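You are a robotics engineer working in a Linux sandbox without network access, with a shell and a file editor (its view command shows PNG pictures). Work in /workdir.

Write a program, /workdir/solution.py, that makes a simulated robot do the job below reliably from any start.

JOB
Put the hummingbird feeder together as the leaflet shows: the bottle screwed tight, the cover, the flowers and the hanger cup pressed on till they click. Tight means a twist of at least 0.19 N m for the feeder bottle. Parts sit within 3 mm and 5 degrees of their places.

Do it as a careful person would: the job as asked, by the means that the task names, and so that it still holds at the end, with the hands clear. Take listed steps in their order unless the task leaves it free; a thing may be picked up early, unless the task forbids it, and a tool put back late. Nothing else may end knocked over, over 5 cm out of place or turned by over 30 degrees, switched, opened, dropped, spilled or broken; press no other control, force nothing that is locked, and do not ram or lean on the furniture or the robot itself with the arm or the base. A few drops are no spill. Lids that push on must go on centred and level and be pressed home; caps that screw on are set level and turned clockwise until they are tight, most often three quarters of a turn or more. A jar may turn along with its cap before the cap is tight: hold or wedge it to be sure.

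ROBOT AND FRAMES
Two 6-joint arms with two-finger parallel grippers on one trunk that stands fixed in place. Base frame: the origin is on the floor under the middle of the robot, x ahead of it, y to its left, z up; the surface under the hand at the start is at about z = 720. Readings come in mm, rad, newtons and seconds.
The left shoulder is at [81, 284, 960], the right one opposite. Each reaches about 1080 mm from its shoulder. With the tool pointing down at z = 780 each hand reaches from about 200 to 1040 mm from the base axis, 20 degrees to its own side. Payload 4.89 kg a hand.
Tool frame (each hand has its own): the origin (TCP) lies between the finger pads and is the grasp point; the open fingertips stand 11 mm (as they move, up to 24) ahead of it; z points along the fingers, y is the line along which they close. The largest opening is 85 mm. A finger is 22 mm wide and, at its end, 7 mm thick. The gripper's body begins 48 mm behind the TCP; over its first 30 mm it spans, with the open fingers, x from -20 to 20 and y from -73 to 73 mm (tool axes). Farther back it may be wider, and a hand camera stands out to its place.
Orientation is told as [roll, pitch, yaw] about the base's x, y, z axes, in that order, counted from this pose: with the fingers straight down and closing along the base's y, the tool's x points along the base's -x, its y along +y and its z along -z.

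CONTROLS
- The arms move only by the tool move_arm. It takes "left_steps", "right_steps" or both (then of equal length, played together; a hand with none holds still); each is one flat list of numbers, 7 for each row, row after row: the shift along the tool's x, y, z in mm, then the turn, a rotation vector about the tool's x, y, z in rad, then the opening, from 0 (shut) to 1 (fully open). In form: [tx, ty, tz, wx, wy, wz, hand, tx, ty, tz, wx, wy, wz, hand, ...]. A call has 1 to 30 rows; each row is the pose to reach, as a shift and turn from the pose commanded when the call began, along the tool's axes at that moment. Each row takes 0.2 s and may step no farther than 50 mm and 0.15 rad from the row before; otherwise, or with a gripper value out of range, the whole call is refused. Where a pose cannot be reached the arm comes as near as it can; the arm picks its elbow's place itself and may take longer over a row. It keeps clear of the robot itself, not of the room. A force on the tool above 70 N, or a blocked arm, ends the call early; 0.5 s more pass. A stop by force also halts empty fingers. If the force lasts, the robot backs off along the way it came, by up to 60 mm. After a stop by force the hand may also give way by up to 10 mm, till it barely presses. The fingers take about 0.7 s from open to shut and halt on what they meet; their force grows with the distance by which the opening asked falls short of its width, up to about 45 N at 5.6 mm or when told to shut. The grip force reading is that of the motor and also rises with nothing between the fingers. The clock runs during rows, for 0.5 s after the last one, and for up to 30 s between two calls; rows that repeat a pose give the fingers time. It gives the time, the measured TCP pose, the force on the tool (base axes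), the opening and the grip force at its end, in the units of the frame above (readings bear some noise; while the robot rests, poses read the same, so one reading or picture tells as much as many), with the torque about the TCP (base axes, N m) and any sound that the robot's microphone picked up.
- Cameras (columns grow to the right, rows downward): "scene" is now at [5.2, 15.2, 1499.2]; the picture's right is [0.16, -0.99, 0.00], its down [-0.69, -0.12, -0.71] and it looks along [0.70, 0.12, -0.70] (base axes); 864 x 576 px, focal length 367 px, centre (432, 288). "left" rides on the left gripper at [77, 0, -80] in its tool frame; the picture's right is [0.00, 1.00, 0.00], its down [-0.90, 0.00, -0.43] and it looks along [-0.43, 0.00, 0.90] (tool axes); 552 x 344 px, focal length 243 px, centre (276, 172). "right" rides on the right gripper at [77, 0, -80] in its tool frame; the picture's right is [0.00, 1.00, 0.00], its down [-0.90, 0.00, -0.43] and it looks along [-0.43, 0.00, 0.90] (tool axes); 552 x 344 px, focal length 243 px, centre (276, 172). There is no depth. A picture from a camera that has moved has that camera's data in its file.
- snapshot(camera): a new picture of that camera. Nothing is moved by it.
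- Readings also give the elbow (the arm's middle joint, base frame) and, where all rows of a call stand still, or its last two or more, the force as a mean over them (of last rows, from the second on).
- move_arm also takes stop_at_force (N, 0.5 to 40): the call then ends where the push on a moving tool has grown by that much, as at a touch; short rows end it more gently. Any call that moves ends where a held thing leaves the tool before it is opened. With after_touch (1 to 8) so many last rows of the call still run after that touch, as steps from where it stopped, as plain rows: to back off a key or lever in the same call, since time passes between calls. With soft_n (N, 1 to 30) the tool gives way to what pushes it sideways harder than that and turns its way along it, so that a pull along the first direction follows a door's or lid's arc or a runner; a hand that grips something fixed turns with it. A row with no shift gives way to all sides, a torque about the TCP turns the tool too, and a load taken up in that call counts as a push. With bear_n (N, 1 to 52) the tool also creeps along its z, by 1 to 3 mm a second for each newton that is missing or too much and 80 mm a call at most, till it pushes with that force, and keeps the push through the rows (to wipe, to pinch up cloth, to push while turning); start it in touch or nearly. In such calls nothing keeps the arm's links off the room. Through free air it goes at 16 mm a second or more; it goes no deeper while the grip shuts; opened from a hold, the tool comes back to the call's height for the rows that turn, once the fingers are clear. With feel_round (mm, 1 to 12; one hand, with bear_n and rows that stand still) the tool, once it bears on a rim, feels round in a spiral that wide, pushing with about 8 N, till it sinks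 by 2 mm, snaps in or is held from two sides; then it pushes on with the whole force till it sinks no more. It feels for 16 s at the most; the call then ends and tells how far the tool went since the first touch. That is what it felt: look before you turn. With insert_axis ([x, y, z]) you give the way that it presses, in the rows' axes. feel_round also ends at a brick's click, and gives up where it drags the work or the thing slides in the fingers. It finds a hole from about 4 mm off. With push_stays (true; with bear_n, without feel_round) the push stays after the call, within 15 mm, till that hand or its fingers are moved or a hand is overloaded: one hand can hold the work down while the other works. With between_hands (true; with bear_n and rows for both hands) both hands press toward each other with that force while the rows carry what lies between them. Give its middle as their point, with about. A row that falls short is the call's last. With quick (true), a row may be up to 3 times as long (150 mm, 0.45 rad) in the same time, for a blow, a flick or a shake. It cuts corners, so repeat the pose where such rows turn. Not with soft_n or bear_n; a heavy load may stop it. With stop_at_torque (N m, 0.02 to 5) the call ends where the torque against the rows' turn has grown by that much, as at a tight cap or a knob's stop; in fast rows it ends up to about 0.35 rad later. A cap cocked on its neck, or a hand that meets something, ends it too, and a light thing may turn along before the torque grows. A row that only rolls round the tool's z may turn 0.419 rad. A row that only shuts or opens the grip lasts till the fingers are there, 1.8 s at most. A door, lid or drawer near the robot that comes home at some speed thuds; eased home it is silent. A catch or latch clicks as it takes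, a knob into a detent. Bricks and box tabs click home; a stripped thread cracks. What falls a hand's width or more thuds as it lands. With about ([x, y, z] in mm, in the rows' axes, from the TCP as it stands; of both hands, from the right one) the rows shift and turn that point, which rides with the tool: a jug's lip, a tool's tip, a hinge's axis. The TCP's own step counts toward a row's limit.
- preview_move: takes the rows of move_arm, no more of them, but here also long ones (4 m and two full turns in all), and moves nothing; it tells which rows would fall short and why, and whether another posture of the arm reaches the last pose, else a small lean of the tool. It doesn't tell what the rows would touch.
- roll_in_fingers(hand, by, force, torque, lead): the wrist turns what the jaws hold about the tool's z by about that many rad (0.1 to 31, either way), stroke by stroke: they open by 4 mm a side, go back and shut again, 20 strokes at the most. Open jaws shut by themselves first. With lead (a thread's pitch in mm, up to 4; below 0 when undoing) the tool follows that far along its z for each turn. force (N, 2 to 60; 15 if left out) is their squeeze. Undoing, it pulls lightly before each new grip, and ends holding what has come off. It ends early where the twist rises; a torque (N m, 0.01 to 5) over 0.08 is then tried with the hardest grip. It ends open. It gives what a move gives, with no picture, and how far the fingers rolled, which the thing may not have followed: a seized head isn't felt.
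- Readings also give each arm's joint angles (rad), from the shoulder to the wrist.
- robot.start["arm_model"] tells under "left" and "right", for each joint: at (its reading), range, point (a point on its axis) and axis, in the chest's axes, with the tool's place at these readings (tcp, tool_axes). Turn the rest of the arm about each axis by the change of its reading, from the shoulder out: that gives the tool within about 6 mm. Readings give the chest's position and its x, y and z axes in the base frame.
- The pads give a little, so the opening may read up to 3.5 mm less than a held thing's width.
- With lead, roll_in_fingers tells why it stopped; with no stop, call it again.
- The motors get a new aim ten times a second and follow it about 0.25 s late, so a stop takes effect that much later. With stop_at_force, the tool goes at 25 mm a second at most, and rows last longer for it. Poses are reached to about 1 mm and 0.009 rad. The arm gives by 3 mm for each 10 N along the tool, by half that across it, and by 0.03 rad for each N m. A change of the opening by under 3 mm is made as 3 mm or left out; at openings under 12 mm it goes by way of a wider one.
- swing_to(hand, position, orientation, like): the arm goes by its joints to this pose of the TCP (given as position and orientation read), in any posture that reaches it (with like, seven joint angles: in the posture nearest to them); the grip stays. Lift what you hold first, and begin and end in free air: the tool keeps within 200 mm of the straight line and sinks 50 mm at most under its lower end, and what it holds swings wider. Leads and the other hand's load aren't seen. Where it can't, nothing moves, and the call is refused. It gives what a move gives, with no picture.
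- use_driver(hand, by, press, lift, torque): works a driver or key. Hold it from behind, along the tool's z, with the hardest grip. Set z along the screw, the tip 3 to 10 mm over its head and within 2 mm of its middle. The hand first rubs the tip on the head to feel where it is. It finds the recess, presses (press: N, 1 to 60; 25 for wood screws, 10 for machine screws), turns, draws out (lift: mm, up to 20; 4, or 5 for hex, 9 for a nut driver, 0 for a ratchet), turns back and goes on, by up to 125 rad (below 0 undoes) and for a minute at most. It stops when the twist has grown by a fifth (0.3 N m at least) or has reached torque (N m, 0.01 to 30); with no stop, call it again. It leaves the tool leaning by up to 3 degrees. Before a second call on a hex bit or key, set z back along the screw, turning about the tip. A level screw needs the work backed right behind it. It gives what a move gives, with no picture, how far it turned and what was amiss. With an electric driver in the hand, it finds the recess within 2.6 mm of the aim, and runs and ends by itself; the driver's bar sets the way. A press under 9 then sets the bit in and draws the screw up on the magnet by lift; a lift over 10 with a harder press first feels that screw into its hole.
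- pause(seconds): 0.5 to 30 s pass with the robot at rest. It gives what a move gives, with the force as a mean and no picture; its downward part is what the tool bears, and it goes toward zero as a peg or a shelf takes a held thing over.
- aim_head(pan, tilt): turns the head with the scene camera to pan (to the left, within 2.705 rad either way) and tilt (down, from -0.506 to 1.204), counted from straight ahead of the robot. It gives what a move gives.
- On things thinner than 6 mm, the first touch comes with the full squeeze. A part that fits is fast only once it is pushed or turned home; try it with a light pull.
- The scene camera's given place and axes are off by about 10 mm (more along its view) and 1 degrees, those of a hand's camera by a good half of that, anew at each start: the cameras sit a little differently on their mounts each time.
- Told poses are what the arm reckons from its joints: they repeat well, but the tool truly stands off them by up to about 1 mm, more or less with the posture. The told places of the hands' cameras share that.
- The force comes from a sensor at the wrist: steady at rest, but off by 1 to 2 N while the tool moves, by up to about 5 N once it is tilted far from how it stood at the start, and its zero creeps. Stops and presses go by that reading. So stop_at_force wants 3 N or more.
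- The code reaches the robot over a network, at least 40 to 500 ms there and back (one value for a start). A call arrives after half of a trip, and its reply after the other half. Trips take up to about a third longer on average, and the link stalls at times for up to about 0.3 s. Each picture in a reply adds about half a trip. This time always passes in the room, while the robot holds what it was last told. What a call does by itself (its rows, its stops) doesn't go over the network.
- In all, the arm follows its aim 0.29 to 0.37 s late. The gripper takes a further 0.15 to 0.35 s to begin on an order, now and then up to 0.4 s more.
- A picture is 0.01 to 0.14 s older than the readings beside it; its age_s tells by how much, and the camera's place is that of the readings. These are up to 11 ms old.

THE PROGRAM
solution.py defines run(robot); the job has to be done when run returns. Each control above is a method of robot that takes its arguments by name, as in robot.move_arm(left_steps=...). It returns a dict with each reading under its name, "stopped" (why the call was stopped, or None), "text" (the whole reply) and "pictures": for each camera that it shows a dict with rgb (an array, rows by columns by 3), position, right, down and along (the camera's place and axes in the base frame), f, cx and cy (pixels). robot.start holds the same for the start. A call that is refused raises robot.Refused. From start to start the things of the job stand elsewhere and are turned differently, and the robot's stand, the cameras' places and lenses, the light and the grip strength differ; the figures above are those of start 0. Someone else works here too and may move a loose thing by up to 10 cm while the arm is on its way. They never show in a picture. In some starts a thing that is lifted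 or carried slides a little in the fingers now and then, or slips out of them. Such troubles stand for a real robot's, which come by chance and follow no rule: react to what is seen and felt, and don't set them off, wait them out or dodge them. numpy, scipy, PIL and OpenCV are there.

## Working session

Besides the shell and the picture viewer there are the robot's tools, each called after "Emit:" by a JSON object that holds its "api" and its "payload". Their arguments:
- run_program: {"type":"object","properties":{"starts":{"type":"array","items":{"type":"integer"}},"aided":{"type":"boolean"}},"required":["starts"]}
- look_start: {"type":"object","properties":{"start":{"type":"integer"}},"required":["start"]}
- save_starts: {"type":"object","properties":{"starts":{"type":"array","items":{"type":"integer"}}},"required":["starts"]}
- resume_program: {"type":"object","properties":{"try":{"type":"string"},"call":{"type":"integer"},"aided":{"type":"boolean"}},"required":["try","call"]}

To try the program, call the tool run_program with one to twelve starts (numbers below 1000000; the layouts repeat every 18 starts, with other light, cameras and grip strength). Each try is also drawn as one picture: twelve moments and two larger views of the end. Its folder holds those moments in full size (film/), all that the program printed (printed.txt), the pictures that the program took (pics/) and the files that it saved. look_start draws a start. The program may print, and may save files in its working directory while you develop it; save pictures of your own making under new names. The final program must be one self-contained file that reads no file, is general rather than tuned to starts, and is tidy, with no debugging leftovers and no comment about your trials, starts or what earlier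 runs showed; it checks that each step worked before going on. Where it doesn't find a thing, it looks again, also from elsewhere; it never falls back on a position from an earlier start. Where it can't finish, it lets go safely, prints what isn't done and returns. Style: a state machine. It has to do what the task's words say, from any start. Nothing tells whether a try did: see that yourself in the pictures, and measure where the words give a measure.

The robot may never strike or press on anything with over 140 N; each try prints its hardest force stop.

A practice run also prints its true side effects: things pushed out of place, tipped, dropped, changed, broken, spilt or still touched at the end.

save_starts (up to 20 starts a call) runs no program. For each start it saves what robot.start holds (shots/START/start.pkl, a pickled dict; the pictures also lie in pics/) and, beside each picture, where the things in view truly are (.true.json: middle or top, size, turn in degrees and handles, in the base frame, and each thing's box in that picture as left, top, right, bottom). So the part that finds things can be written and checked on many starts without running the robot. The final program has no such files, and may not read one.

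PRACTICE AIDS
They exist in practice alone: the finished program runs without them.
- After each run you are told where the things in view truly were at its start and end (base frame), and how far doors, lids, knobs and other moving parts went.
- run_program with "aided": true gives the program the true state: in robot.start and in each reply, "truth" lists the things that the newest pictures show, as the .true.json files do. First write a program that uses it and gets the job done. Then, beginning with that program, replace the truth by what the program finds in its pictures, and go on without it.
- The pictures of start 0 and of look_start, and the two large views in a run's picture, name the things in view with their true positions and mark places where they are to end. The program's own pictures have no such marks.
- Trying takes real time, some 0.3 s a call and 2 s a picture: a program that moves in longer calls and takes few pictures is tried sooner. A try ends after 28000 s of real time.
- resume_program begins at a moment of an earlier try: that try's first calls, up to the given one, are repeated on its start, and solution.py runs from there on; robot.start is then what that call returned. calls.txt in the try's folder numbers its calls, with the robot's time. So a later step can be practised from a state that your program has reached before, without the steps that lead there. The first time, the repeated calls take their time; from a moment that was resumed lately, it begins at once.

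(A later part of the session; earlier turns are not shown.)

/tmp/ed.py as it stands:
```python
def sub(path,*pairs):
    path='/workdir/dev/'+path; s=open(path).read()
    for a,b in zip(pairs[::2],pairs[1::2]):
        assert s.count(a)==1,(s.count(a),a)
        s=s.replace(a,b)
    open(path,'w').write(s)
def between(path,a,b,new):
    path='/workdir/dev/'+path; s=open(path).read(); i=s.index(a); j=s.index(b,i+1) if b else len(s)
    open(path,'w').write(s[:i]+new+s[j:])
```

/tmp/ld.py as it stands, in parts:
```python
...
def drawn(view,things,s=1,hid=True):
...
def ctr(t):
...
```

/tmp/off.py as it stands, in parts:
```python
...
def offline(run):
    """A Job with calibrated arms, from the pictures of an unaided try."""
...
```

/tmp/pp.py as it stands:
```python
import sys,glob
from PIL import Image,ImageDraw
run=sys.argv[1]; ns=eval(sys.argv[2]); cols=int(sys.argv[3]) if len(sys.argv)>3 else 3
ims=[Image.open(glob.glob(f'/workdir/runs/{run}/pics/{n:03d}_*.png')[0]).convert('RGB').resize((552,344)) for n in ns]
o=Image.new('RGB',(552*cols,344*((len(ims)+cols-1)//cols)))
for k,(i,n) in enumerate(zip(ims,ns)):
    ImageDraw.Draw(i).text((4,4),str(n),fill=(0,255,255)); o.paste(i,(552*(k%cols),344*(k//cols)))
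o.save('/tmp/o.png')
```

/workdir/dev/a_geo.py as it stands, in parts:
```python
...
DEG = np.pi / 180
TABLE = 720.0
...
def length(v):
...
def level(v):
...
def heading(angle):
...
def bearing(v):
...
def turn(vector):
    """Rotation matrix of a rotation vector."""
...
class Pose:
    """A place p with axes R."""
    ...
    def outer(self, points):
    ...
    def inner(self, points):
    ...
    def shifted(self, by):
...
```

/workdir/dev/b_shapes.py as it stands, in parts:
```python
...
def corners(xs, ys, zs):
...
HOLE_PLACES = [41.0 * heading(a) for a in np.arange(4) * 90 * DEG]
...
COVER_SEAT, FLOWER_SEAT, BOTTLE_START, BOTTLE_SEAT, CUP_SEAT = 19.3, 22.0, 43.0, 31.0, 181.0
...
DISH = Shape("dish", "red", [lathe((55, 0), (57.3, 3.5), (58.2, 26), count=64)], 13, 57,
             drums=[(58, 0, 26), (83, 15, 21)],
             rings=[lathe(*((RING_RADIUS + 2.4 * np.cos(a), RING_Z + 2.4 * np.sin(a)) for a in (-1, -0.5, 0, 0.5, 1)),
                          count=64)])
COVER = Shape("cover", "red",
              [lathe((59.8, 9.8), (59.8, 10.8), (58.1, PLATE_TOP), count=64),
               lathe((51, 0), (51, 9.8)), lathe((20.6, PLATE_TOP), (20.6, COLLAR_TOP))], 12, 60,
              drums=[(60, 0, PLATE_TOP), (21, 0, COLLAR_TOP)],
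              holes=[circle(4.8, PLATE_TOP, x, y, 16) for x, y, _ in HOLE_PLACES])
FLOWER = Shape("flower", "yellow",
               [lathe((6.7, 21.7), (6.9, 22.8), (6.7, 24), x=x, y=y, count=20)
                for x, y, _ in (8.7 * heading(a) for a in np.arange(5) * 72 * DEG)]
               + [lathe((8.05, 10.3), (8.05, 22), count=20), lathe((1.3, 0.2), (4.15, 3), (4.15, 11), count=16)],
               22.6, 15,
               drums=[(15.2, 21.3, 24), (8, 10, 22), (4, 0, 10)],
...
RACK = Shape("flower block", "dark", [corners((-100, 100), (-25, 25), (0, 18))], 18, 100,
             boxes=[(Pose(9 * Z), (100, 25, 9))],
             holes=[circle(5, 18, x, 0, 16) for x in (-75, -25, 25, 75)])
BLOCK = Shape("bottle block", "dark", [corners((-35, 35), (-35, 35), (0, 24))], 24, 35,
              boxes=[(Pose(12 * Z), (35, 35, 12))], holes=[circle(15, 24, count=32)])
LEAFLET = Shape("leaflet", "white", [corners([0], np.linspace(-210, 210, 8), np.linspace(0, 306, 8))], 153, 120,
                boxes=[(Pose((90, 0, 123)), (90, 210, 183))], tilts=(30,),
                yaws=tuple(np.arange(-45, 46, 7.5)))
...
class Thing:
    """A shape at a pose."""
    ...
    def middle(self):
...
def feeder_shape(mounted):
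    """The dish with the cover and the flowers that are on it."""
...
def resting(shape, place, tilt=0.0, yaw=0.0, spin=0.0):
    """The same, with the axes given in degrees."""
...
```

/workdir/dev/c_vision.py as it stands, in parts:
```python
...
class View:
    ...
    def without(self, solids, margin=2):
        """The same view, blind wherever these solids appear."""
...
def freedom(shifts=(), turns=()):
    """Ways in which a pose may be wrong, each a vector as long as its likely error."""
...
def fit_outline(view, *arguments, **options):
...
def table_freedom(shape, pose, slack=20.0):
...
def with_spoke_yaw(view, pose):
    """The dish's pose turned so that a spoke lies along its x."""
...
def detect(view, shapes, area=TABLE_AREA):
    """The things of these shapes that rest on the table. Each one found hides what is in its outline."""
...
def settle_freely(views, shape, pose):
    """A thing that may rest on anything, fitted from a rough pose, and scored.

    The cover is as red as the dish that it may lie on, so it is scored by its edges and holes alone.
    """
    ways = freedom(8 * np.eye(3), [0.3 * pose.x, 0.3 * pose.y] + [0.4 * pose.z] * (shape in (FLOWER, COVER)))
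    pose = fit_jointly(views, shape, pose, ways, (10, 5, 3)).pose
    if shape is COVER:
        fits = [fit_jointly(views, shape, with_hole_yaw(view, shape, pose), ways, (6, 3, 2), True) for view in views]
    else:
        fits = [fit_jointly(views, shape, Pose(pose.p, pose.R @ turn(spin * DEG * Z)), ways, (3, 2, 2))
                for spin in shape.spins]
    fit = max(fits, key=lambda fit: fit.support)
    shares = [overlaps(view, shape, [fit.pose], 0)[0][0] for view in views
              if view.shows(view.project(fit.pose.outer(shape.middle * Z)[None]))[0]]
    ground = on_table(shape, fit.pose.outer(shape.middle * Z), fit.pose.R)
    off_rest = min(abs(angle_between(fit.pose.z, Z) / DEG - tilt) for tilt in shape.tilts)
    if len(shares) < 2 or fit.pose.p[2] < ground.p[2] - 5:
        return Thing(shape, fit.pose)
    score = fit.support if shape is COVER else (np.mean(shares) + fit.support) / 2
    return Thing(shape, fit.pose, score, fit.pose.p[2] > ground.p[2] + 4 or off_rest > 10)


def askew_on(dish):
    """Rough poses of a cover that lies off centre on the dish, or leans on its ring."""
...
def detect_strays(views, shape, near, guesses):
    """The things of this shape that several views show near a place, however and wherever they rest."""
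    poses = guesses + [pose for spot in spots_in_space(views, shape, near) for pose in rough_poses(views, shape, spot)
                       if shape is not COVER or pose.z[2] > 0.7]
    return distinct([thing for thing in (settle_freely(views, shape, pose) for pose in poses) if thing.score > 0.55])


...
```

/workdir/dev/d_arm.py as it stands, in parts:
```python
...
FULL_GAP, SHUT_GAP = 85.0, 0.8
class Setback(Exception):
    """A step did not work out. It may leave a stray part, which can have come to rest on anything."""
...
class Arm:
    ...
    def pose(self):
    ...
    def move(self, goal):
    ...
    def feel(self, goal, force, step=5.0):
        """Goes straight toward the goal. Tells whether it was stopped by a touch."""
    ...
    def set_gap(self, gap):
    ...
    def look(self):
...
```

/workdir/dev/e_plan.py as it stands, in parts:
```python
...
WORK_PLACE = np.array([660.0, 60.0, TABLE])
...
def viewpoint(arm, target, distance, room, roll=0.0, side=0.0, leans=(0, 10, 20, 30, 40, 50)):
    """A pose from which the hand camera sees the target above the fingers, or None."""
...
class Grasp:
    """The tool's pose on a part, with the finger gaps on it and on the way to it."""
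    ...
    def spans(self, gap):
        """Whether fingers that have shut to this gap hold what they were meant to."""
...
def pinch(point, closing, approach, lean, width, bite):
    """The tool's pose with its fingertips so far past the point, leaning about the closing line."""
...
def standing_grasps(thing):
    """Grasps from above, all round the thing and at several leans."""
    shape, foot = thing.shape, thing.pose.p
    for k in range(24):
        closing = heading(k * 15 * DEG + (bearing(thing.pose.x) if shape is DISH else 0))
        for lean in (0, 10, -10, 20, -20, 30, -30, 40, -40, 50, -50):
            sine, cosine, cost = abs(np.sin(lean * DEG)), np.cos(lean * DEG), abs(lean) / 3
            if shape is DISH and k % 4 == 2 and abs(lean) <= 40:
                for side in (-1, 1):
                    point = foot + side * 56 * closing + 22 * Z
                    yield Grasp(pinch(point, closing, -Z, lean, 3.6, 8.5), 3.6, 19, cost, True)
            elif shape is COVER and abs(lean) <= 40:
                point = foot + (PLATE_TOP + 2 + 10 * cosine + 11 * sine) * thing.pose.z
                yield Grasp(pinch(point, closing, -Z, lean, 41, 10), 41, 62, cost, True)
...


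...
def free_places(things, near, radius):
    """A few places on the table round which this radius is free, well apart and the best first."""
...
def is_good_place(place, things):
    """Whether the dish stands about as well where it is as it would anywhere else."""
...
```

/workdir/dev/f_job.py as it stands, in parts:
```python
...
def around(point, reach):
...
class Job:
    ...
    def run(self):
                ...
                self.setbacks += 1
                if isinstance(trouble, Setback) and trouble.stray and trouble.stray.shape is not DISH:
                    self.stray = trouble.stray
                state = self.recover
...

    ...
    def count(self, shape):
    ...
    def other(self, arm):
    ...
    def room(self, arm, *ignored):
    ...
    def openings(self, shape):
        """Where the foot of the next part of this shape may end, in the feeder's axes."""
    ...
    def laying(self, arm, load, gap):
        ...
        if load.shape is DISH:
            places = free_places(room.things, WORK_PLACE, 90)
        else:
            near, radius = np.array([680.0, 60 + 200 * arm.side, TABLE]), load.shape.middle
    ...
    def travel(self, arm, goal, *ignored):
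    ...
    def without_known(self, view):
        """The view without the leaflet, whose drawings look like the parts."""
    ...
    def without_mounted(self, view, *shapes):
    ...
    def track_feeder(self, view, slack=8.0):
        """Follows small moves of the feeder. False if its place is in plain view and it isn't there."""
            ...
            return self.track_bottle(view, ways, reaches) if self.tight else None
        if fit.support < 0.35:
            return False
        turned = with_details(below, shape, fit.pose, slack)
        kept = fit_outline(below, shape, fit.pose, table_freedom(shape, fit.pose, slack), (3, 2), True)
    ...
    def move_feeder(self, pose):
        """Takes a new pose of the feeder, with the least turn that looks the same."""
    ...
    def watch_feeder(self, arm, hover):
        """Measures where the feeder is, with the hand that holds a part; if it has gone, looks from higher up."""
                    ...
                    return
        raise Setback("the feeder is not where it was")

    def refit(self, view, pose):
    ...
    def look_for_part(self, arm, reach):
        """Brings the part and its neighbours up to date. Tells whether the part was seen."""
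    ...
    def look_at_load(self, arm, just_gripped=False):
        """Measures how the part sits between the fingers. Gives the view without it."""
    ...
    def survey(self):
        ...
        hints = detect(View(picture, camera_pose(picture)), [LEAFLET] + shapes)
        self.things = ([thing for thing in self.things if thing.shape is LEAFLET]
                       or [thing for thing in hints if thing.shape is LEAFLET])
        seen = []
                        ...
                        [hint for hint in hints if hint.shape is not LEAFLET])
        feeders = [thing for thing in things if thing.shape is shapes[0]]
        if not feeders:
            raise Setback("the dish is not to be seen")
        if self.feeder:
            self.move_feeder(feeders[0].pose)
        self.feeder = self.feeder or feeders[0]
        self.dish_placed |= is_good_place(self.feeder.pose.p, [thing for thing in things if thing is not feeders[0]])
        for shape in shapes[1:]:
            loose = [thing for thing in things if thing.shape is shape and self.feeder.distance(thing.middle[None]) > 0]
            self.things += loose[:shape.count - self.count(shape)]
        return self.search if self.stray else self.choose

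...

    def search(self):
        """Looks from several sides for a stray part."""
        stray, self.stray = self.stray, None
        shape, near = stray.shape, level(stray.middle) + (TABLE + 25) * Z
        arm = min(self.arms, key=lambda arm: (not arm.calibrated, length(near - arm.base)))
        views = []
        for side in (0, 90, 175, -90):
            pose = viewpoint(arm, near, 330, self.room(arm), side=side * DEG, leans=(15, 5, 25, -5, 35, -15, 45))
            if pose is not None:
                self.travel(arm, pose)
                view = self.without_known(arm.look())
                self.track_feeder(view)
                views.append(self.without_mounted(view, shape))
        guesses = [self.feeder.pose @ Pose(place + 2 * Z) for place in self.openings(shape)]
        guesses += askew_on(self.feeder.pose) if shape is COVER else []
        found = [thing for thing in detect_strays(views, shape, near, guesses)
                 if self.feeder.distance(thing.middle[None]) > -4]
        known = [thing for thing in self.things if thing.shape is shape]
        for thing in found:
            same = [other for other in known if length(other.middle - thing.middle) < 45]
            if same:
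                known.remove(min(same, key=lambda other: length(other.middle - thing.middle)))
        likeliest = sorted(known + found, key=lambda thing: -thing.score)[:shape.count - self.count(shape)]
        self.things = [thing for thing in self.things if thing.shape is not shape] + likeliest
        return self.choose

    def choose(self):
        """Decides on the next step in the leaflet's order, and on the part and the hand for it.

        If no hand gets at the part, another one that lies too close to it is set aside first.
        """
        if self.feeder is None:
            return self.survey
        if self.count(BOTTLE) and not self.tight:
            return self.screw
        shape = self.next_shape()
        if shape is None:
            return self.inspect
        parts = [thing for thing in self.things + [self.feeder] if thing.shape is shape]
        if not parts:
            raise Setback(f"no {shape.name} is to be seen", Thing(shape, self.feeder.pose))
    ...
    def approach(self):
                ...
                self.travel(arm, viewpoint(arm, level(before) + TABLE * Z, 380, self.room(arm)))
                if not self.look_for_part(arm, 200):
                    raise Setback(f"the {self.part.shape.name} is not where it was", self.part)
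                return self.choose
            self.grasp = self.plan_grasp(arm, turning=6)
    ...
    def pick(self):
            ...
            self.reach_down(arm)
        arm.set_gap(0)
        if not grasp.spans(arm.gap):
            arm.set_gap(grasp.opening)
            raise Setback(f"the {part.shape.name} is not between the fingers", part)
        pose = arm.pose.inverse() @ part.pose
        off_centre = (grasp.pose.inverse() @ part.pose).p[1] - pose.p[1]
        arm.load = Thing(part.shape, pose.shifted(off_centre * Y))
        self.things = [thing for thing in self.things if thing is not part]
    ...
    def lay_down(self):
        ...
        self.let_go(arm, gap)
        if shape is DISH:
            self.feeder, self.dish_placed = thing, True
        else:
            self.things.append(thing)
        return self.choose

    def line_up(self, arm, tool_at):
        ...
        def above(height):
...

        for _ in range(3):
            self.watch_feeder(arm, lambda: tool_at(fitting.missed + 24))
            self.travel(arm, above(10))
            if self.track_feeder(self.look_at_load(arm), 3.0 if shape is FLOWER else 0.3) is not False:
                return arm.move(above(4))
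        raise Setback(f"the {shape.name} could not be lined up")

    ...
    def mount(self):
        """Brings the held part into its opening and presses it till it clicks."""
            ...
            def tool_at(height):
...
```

View /tmp/o.png

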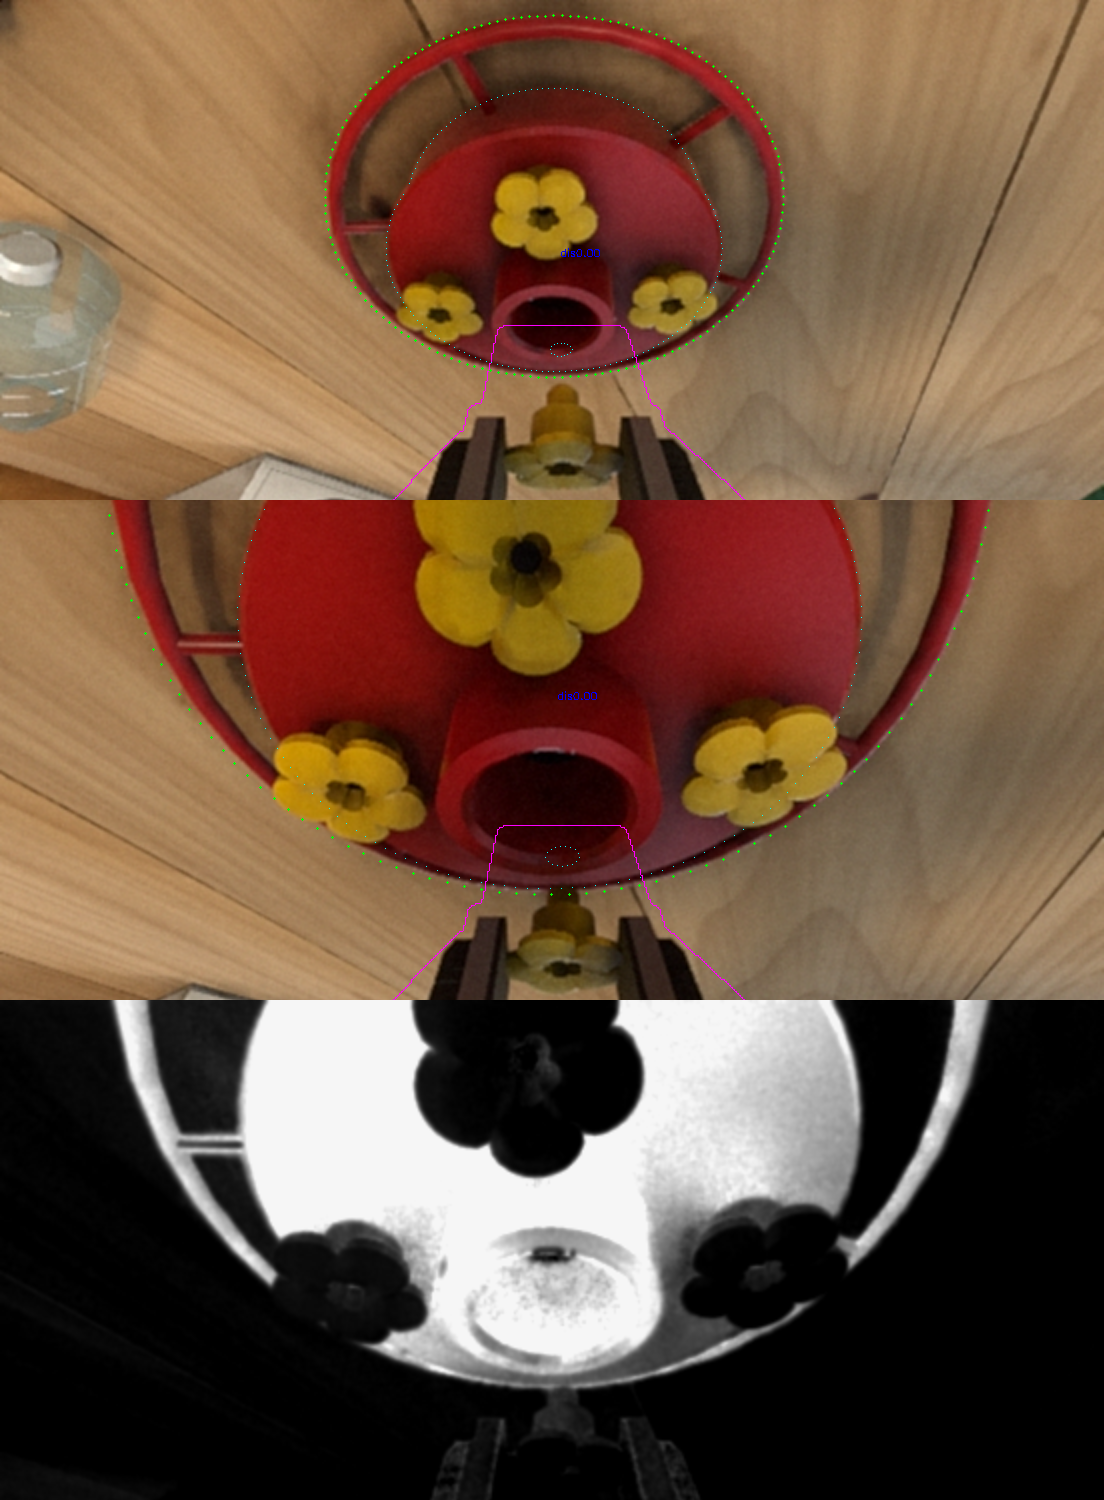

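```bash
cd /workdir; cat > /tmp/o2.py <<'EOF'
exec(open('/tmp/off.py').read())
job=offline('061_start5011')
print([ (a.mount.p.round(1)) for a in job.arms])
P=np.array([715,197,720.]); job.feeder=Thing(DISH,Pose(P,turn((28+45)*DEG*Z)))
job.mounted=[Thing(COVER,Pose(COVER_SEAT*Z))]+[Thing(FLOWER,Pose(HOLE_PLACES[k]+FLOWER_SEAT*Z)) for k in (1,2,3)]
for k in (284,286,291,297,299):
    v,tool=job.viewof(k,29); v=v.without([tool.outer(corners((-18,22),(-16,16),(5,45)))],3)
    f=fit_outline(v,feeder_shape(job.mounted),job.feeder.pose,freedom([3*X,3*Y,3*Z]),(8,4,2))
    print(k,f.pose.p.round(1),f'sup{f.support:.2f}')
ims=[]
for a,b in ((148,152),(203,207),(261,265)):
    v,tool=job.viewof(a,62); d=detect(v,[FLOWER],around(np.array([672,-41,720.]),50))
    t=d[0]; v2,tool2=job.viewof(b,14)
    f=fit_outline(v2,FLOWER,t.pose,table_freedom(FLOWER,t.pose,5),(8,3,2))
    print(a,ctr(t).round(1),round(t.tilt/DEG),round(t.score,2),'close',ctr(Thing(FLOWER,f.pose)).round(1),round(f.support,2),'middle in tool',tool2.inner(t.middle).round(1),tool2.inner(Thing(FLOWER,f.pose).middle).round(1),'axis',(t.pose.z@tool2.R).round(2),'toolz',tool2.z.round(2))
    ims.append(drawn(v2,[t],4)[560:1100,850:1350])
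cv2.imwrite('/tmp/o.png',np.hstack(ims)[...,::-1])
EOF
python3 /tmp/o2.py; grep -h -B1 -A0 "STATE lift" runs/0[2-5]*/trace.txt | grep -o "gap[0-9.]*" | sed s/gap// | awk '$1<6' | sort -n | uniq -c | tr '\n' ';'; echo; grep -c "not between" runs/0[2-5]*/trace.txt | grep -v ":0"
```

```text
[array([ 75.9,  -3. , -75.3]), array([ 80.1,  -4.6, -80.4])]
284 [715.1 198.2 718. ] sup0.70
286 [715.3 197.5 718.4] sup0.50
291 [715.6 197.5 718.3] sup0.54
297 [713.3 197.9 721.1] sup0.65
299 [715.  197.5 718.5] sup0.68
148 [670.3 -40.5 729.2] 63 0.7 close [669.9 -40.7 729.2] 0.54 middle in tool [ 0.4 -0.1 34.8] [-0.2 -0.4 34.6] axis [ 0.02  1.   -0.  ] toolz [ 0.2   0.42 -0.89]
203 [670.1 -40.9 729.2] 63 0.78 close [668.6 -40.2 729.2] 0.56 middle in tool [ 0.8 -0.5 33.8] [ 1.8 -0.6 33.4] axis [0. 1. 0.] toolz [ 0.5   0.25 -0.83]
      1 2.7;      1 2.8;      1 2.9;      3 3.1;     11 3.2;      5 3.3;      1 3.6;      1 3.8;     11 3.9;     28 4.0;     14 4.1;      2 4.2;
runs/020_start20/trace.txt:1
runs/021_start13/trace.txt:1
runs/021_start14/trace.txt:2
runs/021_start4/trace.txt:1
runs/021_start8/trace.txt:1
runs/025_start42/trace.txt:5
runs/055_start3031/trace.txt:2Traceback (most recent call last):
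  File "/tmp/o2.py", line 13, in <module>
    t=d[0]; v2,tool2=job.viewof(b,14)
      ~^^^
IndexError: list index out of range
```

View /tmp/o.png

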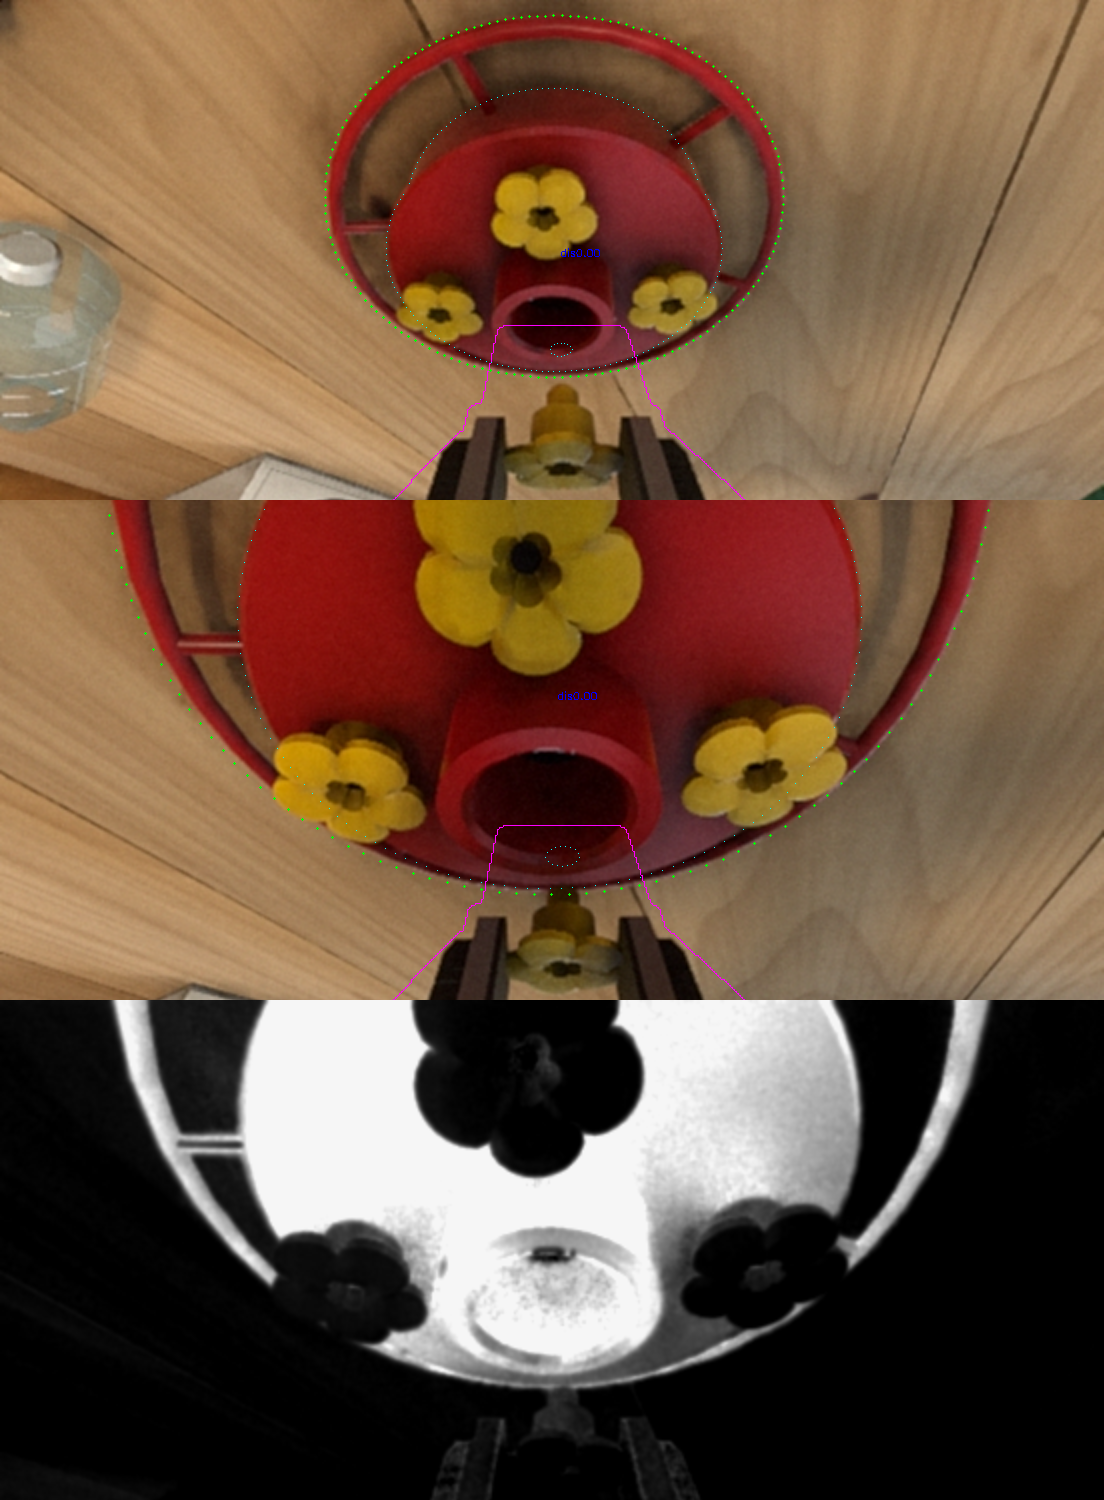

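```bash
cd /workdir; python3 /tmp/pp.py 061_start5003 "[49,70,96,99,101,104]"
```

```text
(no output)
```

View /tmp/o.png

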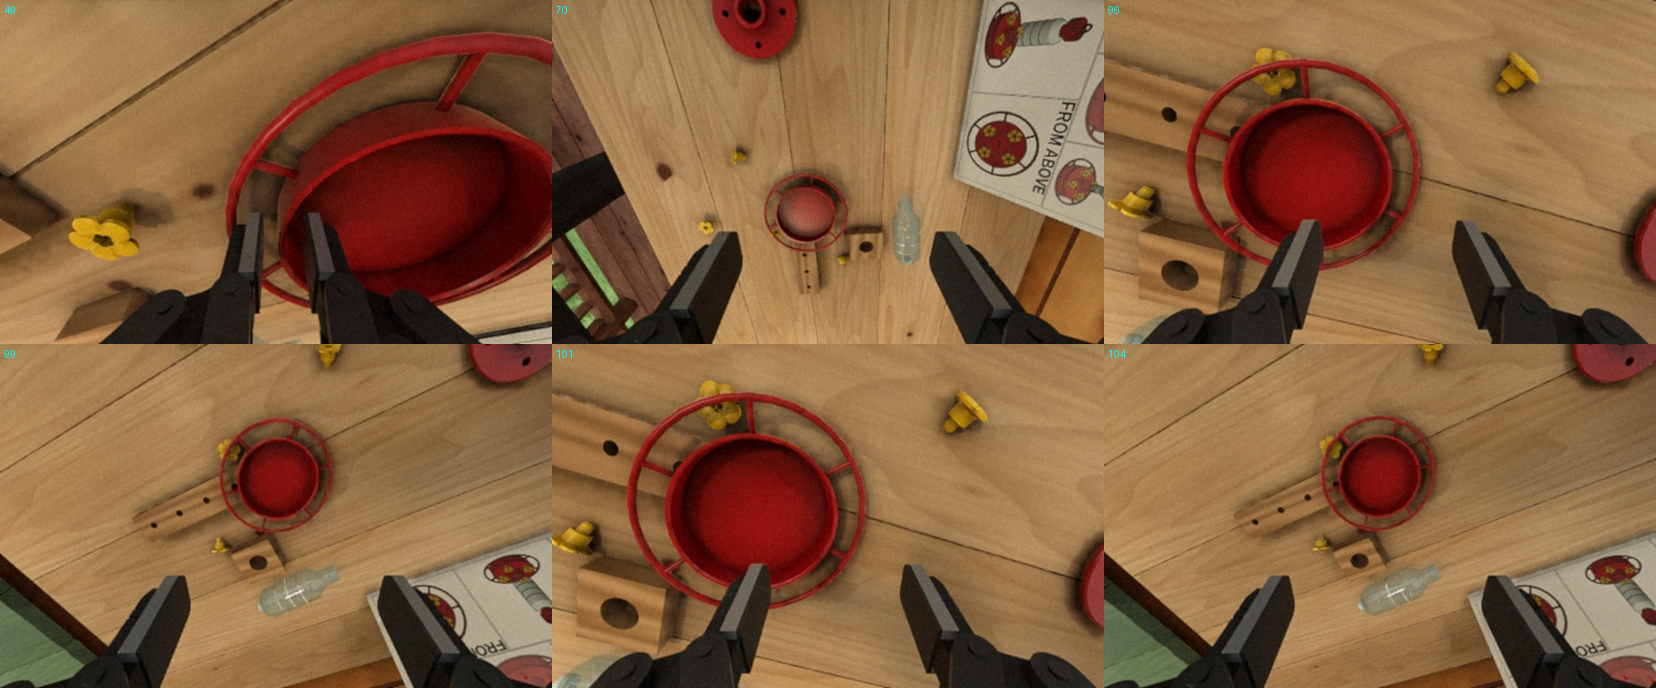

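```bash
cd /workdir; cat > /tmp/e3.py <<'EOF'
exec(open('/tmp/ed.py').read())
sub('c_vision.py','''    return Thing(shape, fit.pose, score, fit.pose.p[2] > ground.p[2] + 4 or off_rest > 10)
''','''    propped = fit.pose.p[2] > ground.p[2] + 4 or off_rest > (2.5 if shape is DISH else 10)
    return Thing(shape, fit.pose, score, propped)
''','''                       if shape is not COVER or pose.z[2] > 0.7]
''','''                       if shape not in (DISH, COVER) or pose.z[2] > 0.7]
''')
sub('e_plan.py','''        closing = heading(k * 15 * DEG + (bearing(thing.pose.x) if shape is DISH else 0))
''','''        closing = (thing.pose.R if shape is DISH else np.eye(3)) @ heading(k * 15 * DEG)
''','''                    point = foot + side * 56 * closing + 22 * Z
                    yield Grasp(pinch(point, closing, -Z, lean, 3.6, 8.5), 3.6, 19, cost, True)
''','''                    point = foot + side * 56 * closing + 22 * thing.pose.z
                    yield Grasp(pinch(point, closing, -thing.pose.z, lean, 3.6, 8.5), 3.6, 19, cost, True)
''')
sub('f_job.py',
'''                if isinstance(trouble, Setback) and trouble.stray and trouble.stray.shape is not DISH:
''','''                if isinstance(trouble, Setback) and trouble.stray:
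''',
'''            places = free_places(room.things, WORK_PLACE, 90)
''','''            unseen = [self.feeder] * self.feeder.propped        # what it rests on may be hidden
            places = free_places(room.things + unseen, WORK_PLACE, 90) or free_places(room.things, WORK_PLACE, 90)
''',
'''        if fit.support < 0.35:
            return False
        turned =''','''        if max(fit.support, fit_outline(below, shape, fit.pose, freedom([X, Y, 2 * Z]), (4, 2)).support) < 0.35:
            return False
        turned =''',
'''        raise Setback("the feeder is not where it was")
''','''        raise Setback("the feeder is not where it was", None if self.mounted else self.feeder)
''',
'''        self.things = ([thing for thing in self.things if thing.shape is LEAFLET]
''','''        blocks = [thing for thing in self.things if thing.shape in (RACK, BLOCK)]
        self.things = ([thing for thing in self.things if thing.shape is LEAFLET]
''',
'''        feeders = [thing for thing in things if thing.shape is shapes[0]]
        if not feeders:
            raise Setback("the dish is not to be seen")
        if self.feeder:
            self.move_feeder(feeders[0].pose)
        self.feeder = self.feeder or feeders[0]
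        self.dish_placed |= is_good_place(self.feeder.pose.p, [thing for thing in things if thing is not feeders[0]])
        for shape in shapes[1:]:
            loose = [thing for thing in things if thing.shape is shape and self.feeder.distance(thing.middle[None]) > 0]
            self.things += loose[:shape.count - self.count(shape)]
''','''        feeder = next((thing for thing in things if thing.shape is shapes[0]), None)
        if feeder is None and not (self.stray and self.stray.shape is DISH):
            raise Setback("the dish is not to be seen", None if self.mounted else self.feeder)
        if feeder and self.feeder:
            self.move_feeder(feeder.pose)
        self.feeder = self.feeder or feeder
        self.dish_placed |= is_good_place(self.feeder.pose.p, [thing for thing in things if thing is not feeder])
        for shape in shapes[1:]:
            loose = [thing for thing in things if thing.shape is shape and self.feeder.distance(thing.middle[None]) > 0]
            self.things += loose[:shape.count - self.count(shape)] or [old for old in blocks if old.shape is shape]
''')
between('f_job.py','    def search(self):','    def choose(self):','''    def search(self):
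        """Looks from several sides for a stray part."""
        stray, self.stray = self.stray, None
        shape, near = stray.shape, level(stray.middle) + (TABLE + 25) * Z
        arm = min(self.arms, key=lambda arm: (not arm.calibrated, length(near - arm.base)))
        views, distance = [], 280 if shape is DISH else 330
        for side in (0, 90, 175, -90):
            pose = viewpoint(arm, near, distance, self.room(arm), side=side * DEG, leans=(15, 5, 25, -5, 35, -15, 45))
            if pose is not None:
                self.travel(arm, pose)
                view = self.without_known(arm.look())
                self.track_feeder(view)
                views.append(self.without_mounted(view, shape))
        if shape is DISH:
            self.note_stray_dish(views, near)
        else:
            self.note_strays(views, shape, near)
        return self.choose

    def note_stray_dish(self, views, near):
        """The dish may have one side up on something. However it rests, it is to be placed anew."""
        guesses = [resting(DISH, self.feeder.middle, tilt, yaw) for tilt in (8, 22) for yaw in range(0, 360, 60)]
        for dish in detect_strays(views, DISH, near, guesses)[:1]:
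            pose = dish.pose if dish.propped else resting(DISH, dish.middle)
            self.feeder = Thing(DISH, with_spoke_yaw(views[0], pose), propped=dish.propped)
        self.dish_placed = False

    def note_strays(self, views, shape, near):
        """Merges what the views show of this shape, also on the feeder, with what is known."""
        guesses = [self.feeder.pose @ Pose(place + 2 * Z) for place in self.openings(shape)]
        guesses += askew_on(self.feeder.pose) if shape is COVER else []
        found = [thing for thing in detect_strays(views, shape, near, guesses)
                 if self.feeder.distance(thing.middle[None]) > -4]
        known = [thing for thing in self.things if thing.shape is shape]
        for thing in found:
            same = [other for other in known if length(other.middle - thing.middle) < 45]
            if same:
                known.remove(min(same, key=lambda other: length(other.middle - thing.middle)))
        likeliest = sorted(known + found, key=lambda thing: -thing.score)[:shape.count - self.count(shape)]
        self.things = [thing for thing in self.things if thing.shape is not shape] + likeliest

''')
sub('f_job.py',
'''                if not self.look_for_part(arm, 200):
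                    raise Setback(f"the {self.part.shape.name} is not where it was", self.part)
''','''                if not self.look_for_part(arm, 200) or length(self.part.middle - before) < 8:
                    raise Setback(f"the {self.part.shape.name} does not show as it did", self.part)
''',
'''        arm.set_gap(0)
        if not grasp.spans(arm.gap):
''','''        arm.set_gap(0)
        if arm.gap < SHUT_GAP:      # shut on nothing: once more, a little deeper
            arm.set_gap(grasp.opening)
            arm.feel(grasp.pose.shifted(2.5 * grasp.pose.z), 3, 1.0)
            arm.set_gap(0)
        if not grasp.spans(arm.gap):
''',
'''        if shape is DISH:
            self.feeder, self.dish_placed = thing, True
        else:
            self.things.append(thing)
        return self.choose
''','''        if shape is not DISH:
            self.things.append(thing)
            return self.choose
        uncovered, self.feeder, self.dish_placed = self.feeder.propped, thing, True
        return self.survey if uncovered else self.choose
''',
'''        for _ in range(3):
            self.watch_feeder(arm, lambda: tool_at(fitting.missed + 24))
            self.travel(arm, above(10))
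            if self.track_feeder(self.look_at_load(arm), 3.0 if shape is FLOWER else 0.3) is not False:
                return arm.move(above(4))
''','''        for again in (False, True, True):
            before = self.feeder.pose.p
            self.watch_feeder(arm, lambda: tool_at(fitting.missed + 24))
            unmoved = again and length(self.feeder.pose.p - before) < 2
            self.travel(arm, above(10))
            if self.track_feeder(self.look_at_load(arm), 3.0 if shape is FLOWER else 0.3) is not False or unmoved:
                return arm.move(above(4))
''')
EOF
python3 /tmp/e3.py
cat > /tmp/o3.py <<'EOF'
exec(open('/tmp/off.py').read())
job=offline('061_start5003')
for ks in ((96,99),(64,67,70,74,76),(99,104,101)):
    views=[job.without_known(job.viewof(k,85 if k not in (96,101) else 62)[0]) for k in ks]
    job.feeder=Thing(DISH,resting(DISH,np.array([795,70,720.]))); t0=time.time()
    near=np.array([800,90,745.])
    g=[resting(DISH, job.feeder.middle, tilt, yaw) for tilt in (8, 22) for yaw in range(0, 360, 60)]
    print(ks,[(ctr(t).round(1),round(t.tilt/DEG,1),round(t.score,2),t.propped) for t in detect_strays(views,DISH,near,g)],round(time.time()-t0))
    job.note_stray_dish(views,near); print('  spoke',round(bearing(job.feeder.pose.x)/DEG%60,1),'true 16')
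EOF
python3 /tmp/o3.py
```

```text
(96, 99) [(array([790.9,  72.8, 743.5]), np.float64(11.5), np.float64(0.79), np.True_)] 1
  spoke 15.8 true 16
(64, 67, 70, 74, 76) [(array([792.3,  72.4, 740.8]), np.float64(7.9), np.float64(0.63), np.True_)] 1
  spoke 14.9 true 16
(99, 104, 101) [(array([791.2,  72.7, 743.6]), np.float64(11.6), np.float64(0.76), np.True_)] 1
  spoke 15.5 true 16
```

```bash
cd /workdir && ls versions && wc -l dev/*.py solution.py && md5sum solution.py && cat dev/build.sh
```

```text
v1
v10
v11
v2
v3
v4
v5
v6
v7
v8
v9
   106 dev/a_geo.py
   145 dev/b_shapes.py
    89 dev/base0.py
   576 dev/c_vision.py
   210 dev/d_arm.py
   291 dev/e_plan.py
   825 dev/f_job.py
    91 dev/harness.py
    22 dev/inject.py
   126 dev/sim.py
    17 dev/twist.py
    71 dev/vis0.py
  2129 solution.py
  4698 total
7b52061ff58226d54319903cfd8f5b5a  solution.py
#!/bin/bash
# build.sh [dev [inject]]  -> solution.py
cd /workdir; cat dev/[a-f]_*.py > solution.py
[ "$1" = dev ] && cat dev/harness.py >> solution.py
[ -n "$2" ] && cat dev/$2.py >> solution.py
python3 -c "import ast;ast.parse(open('solution.py').read())" && wc -l solution.py
```

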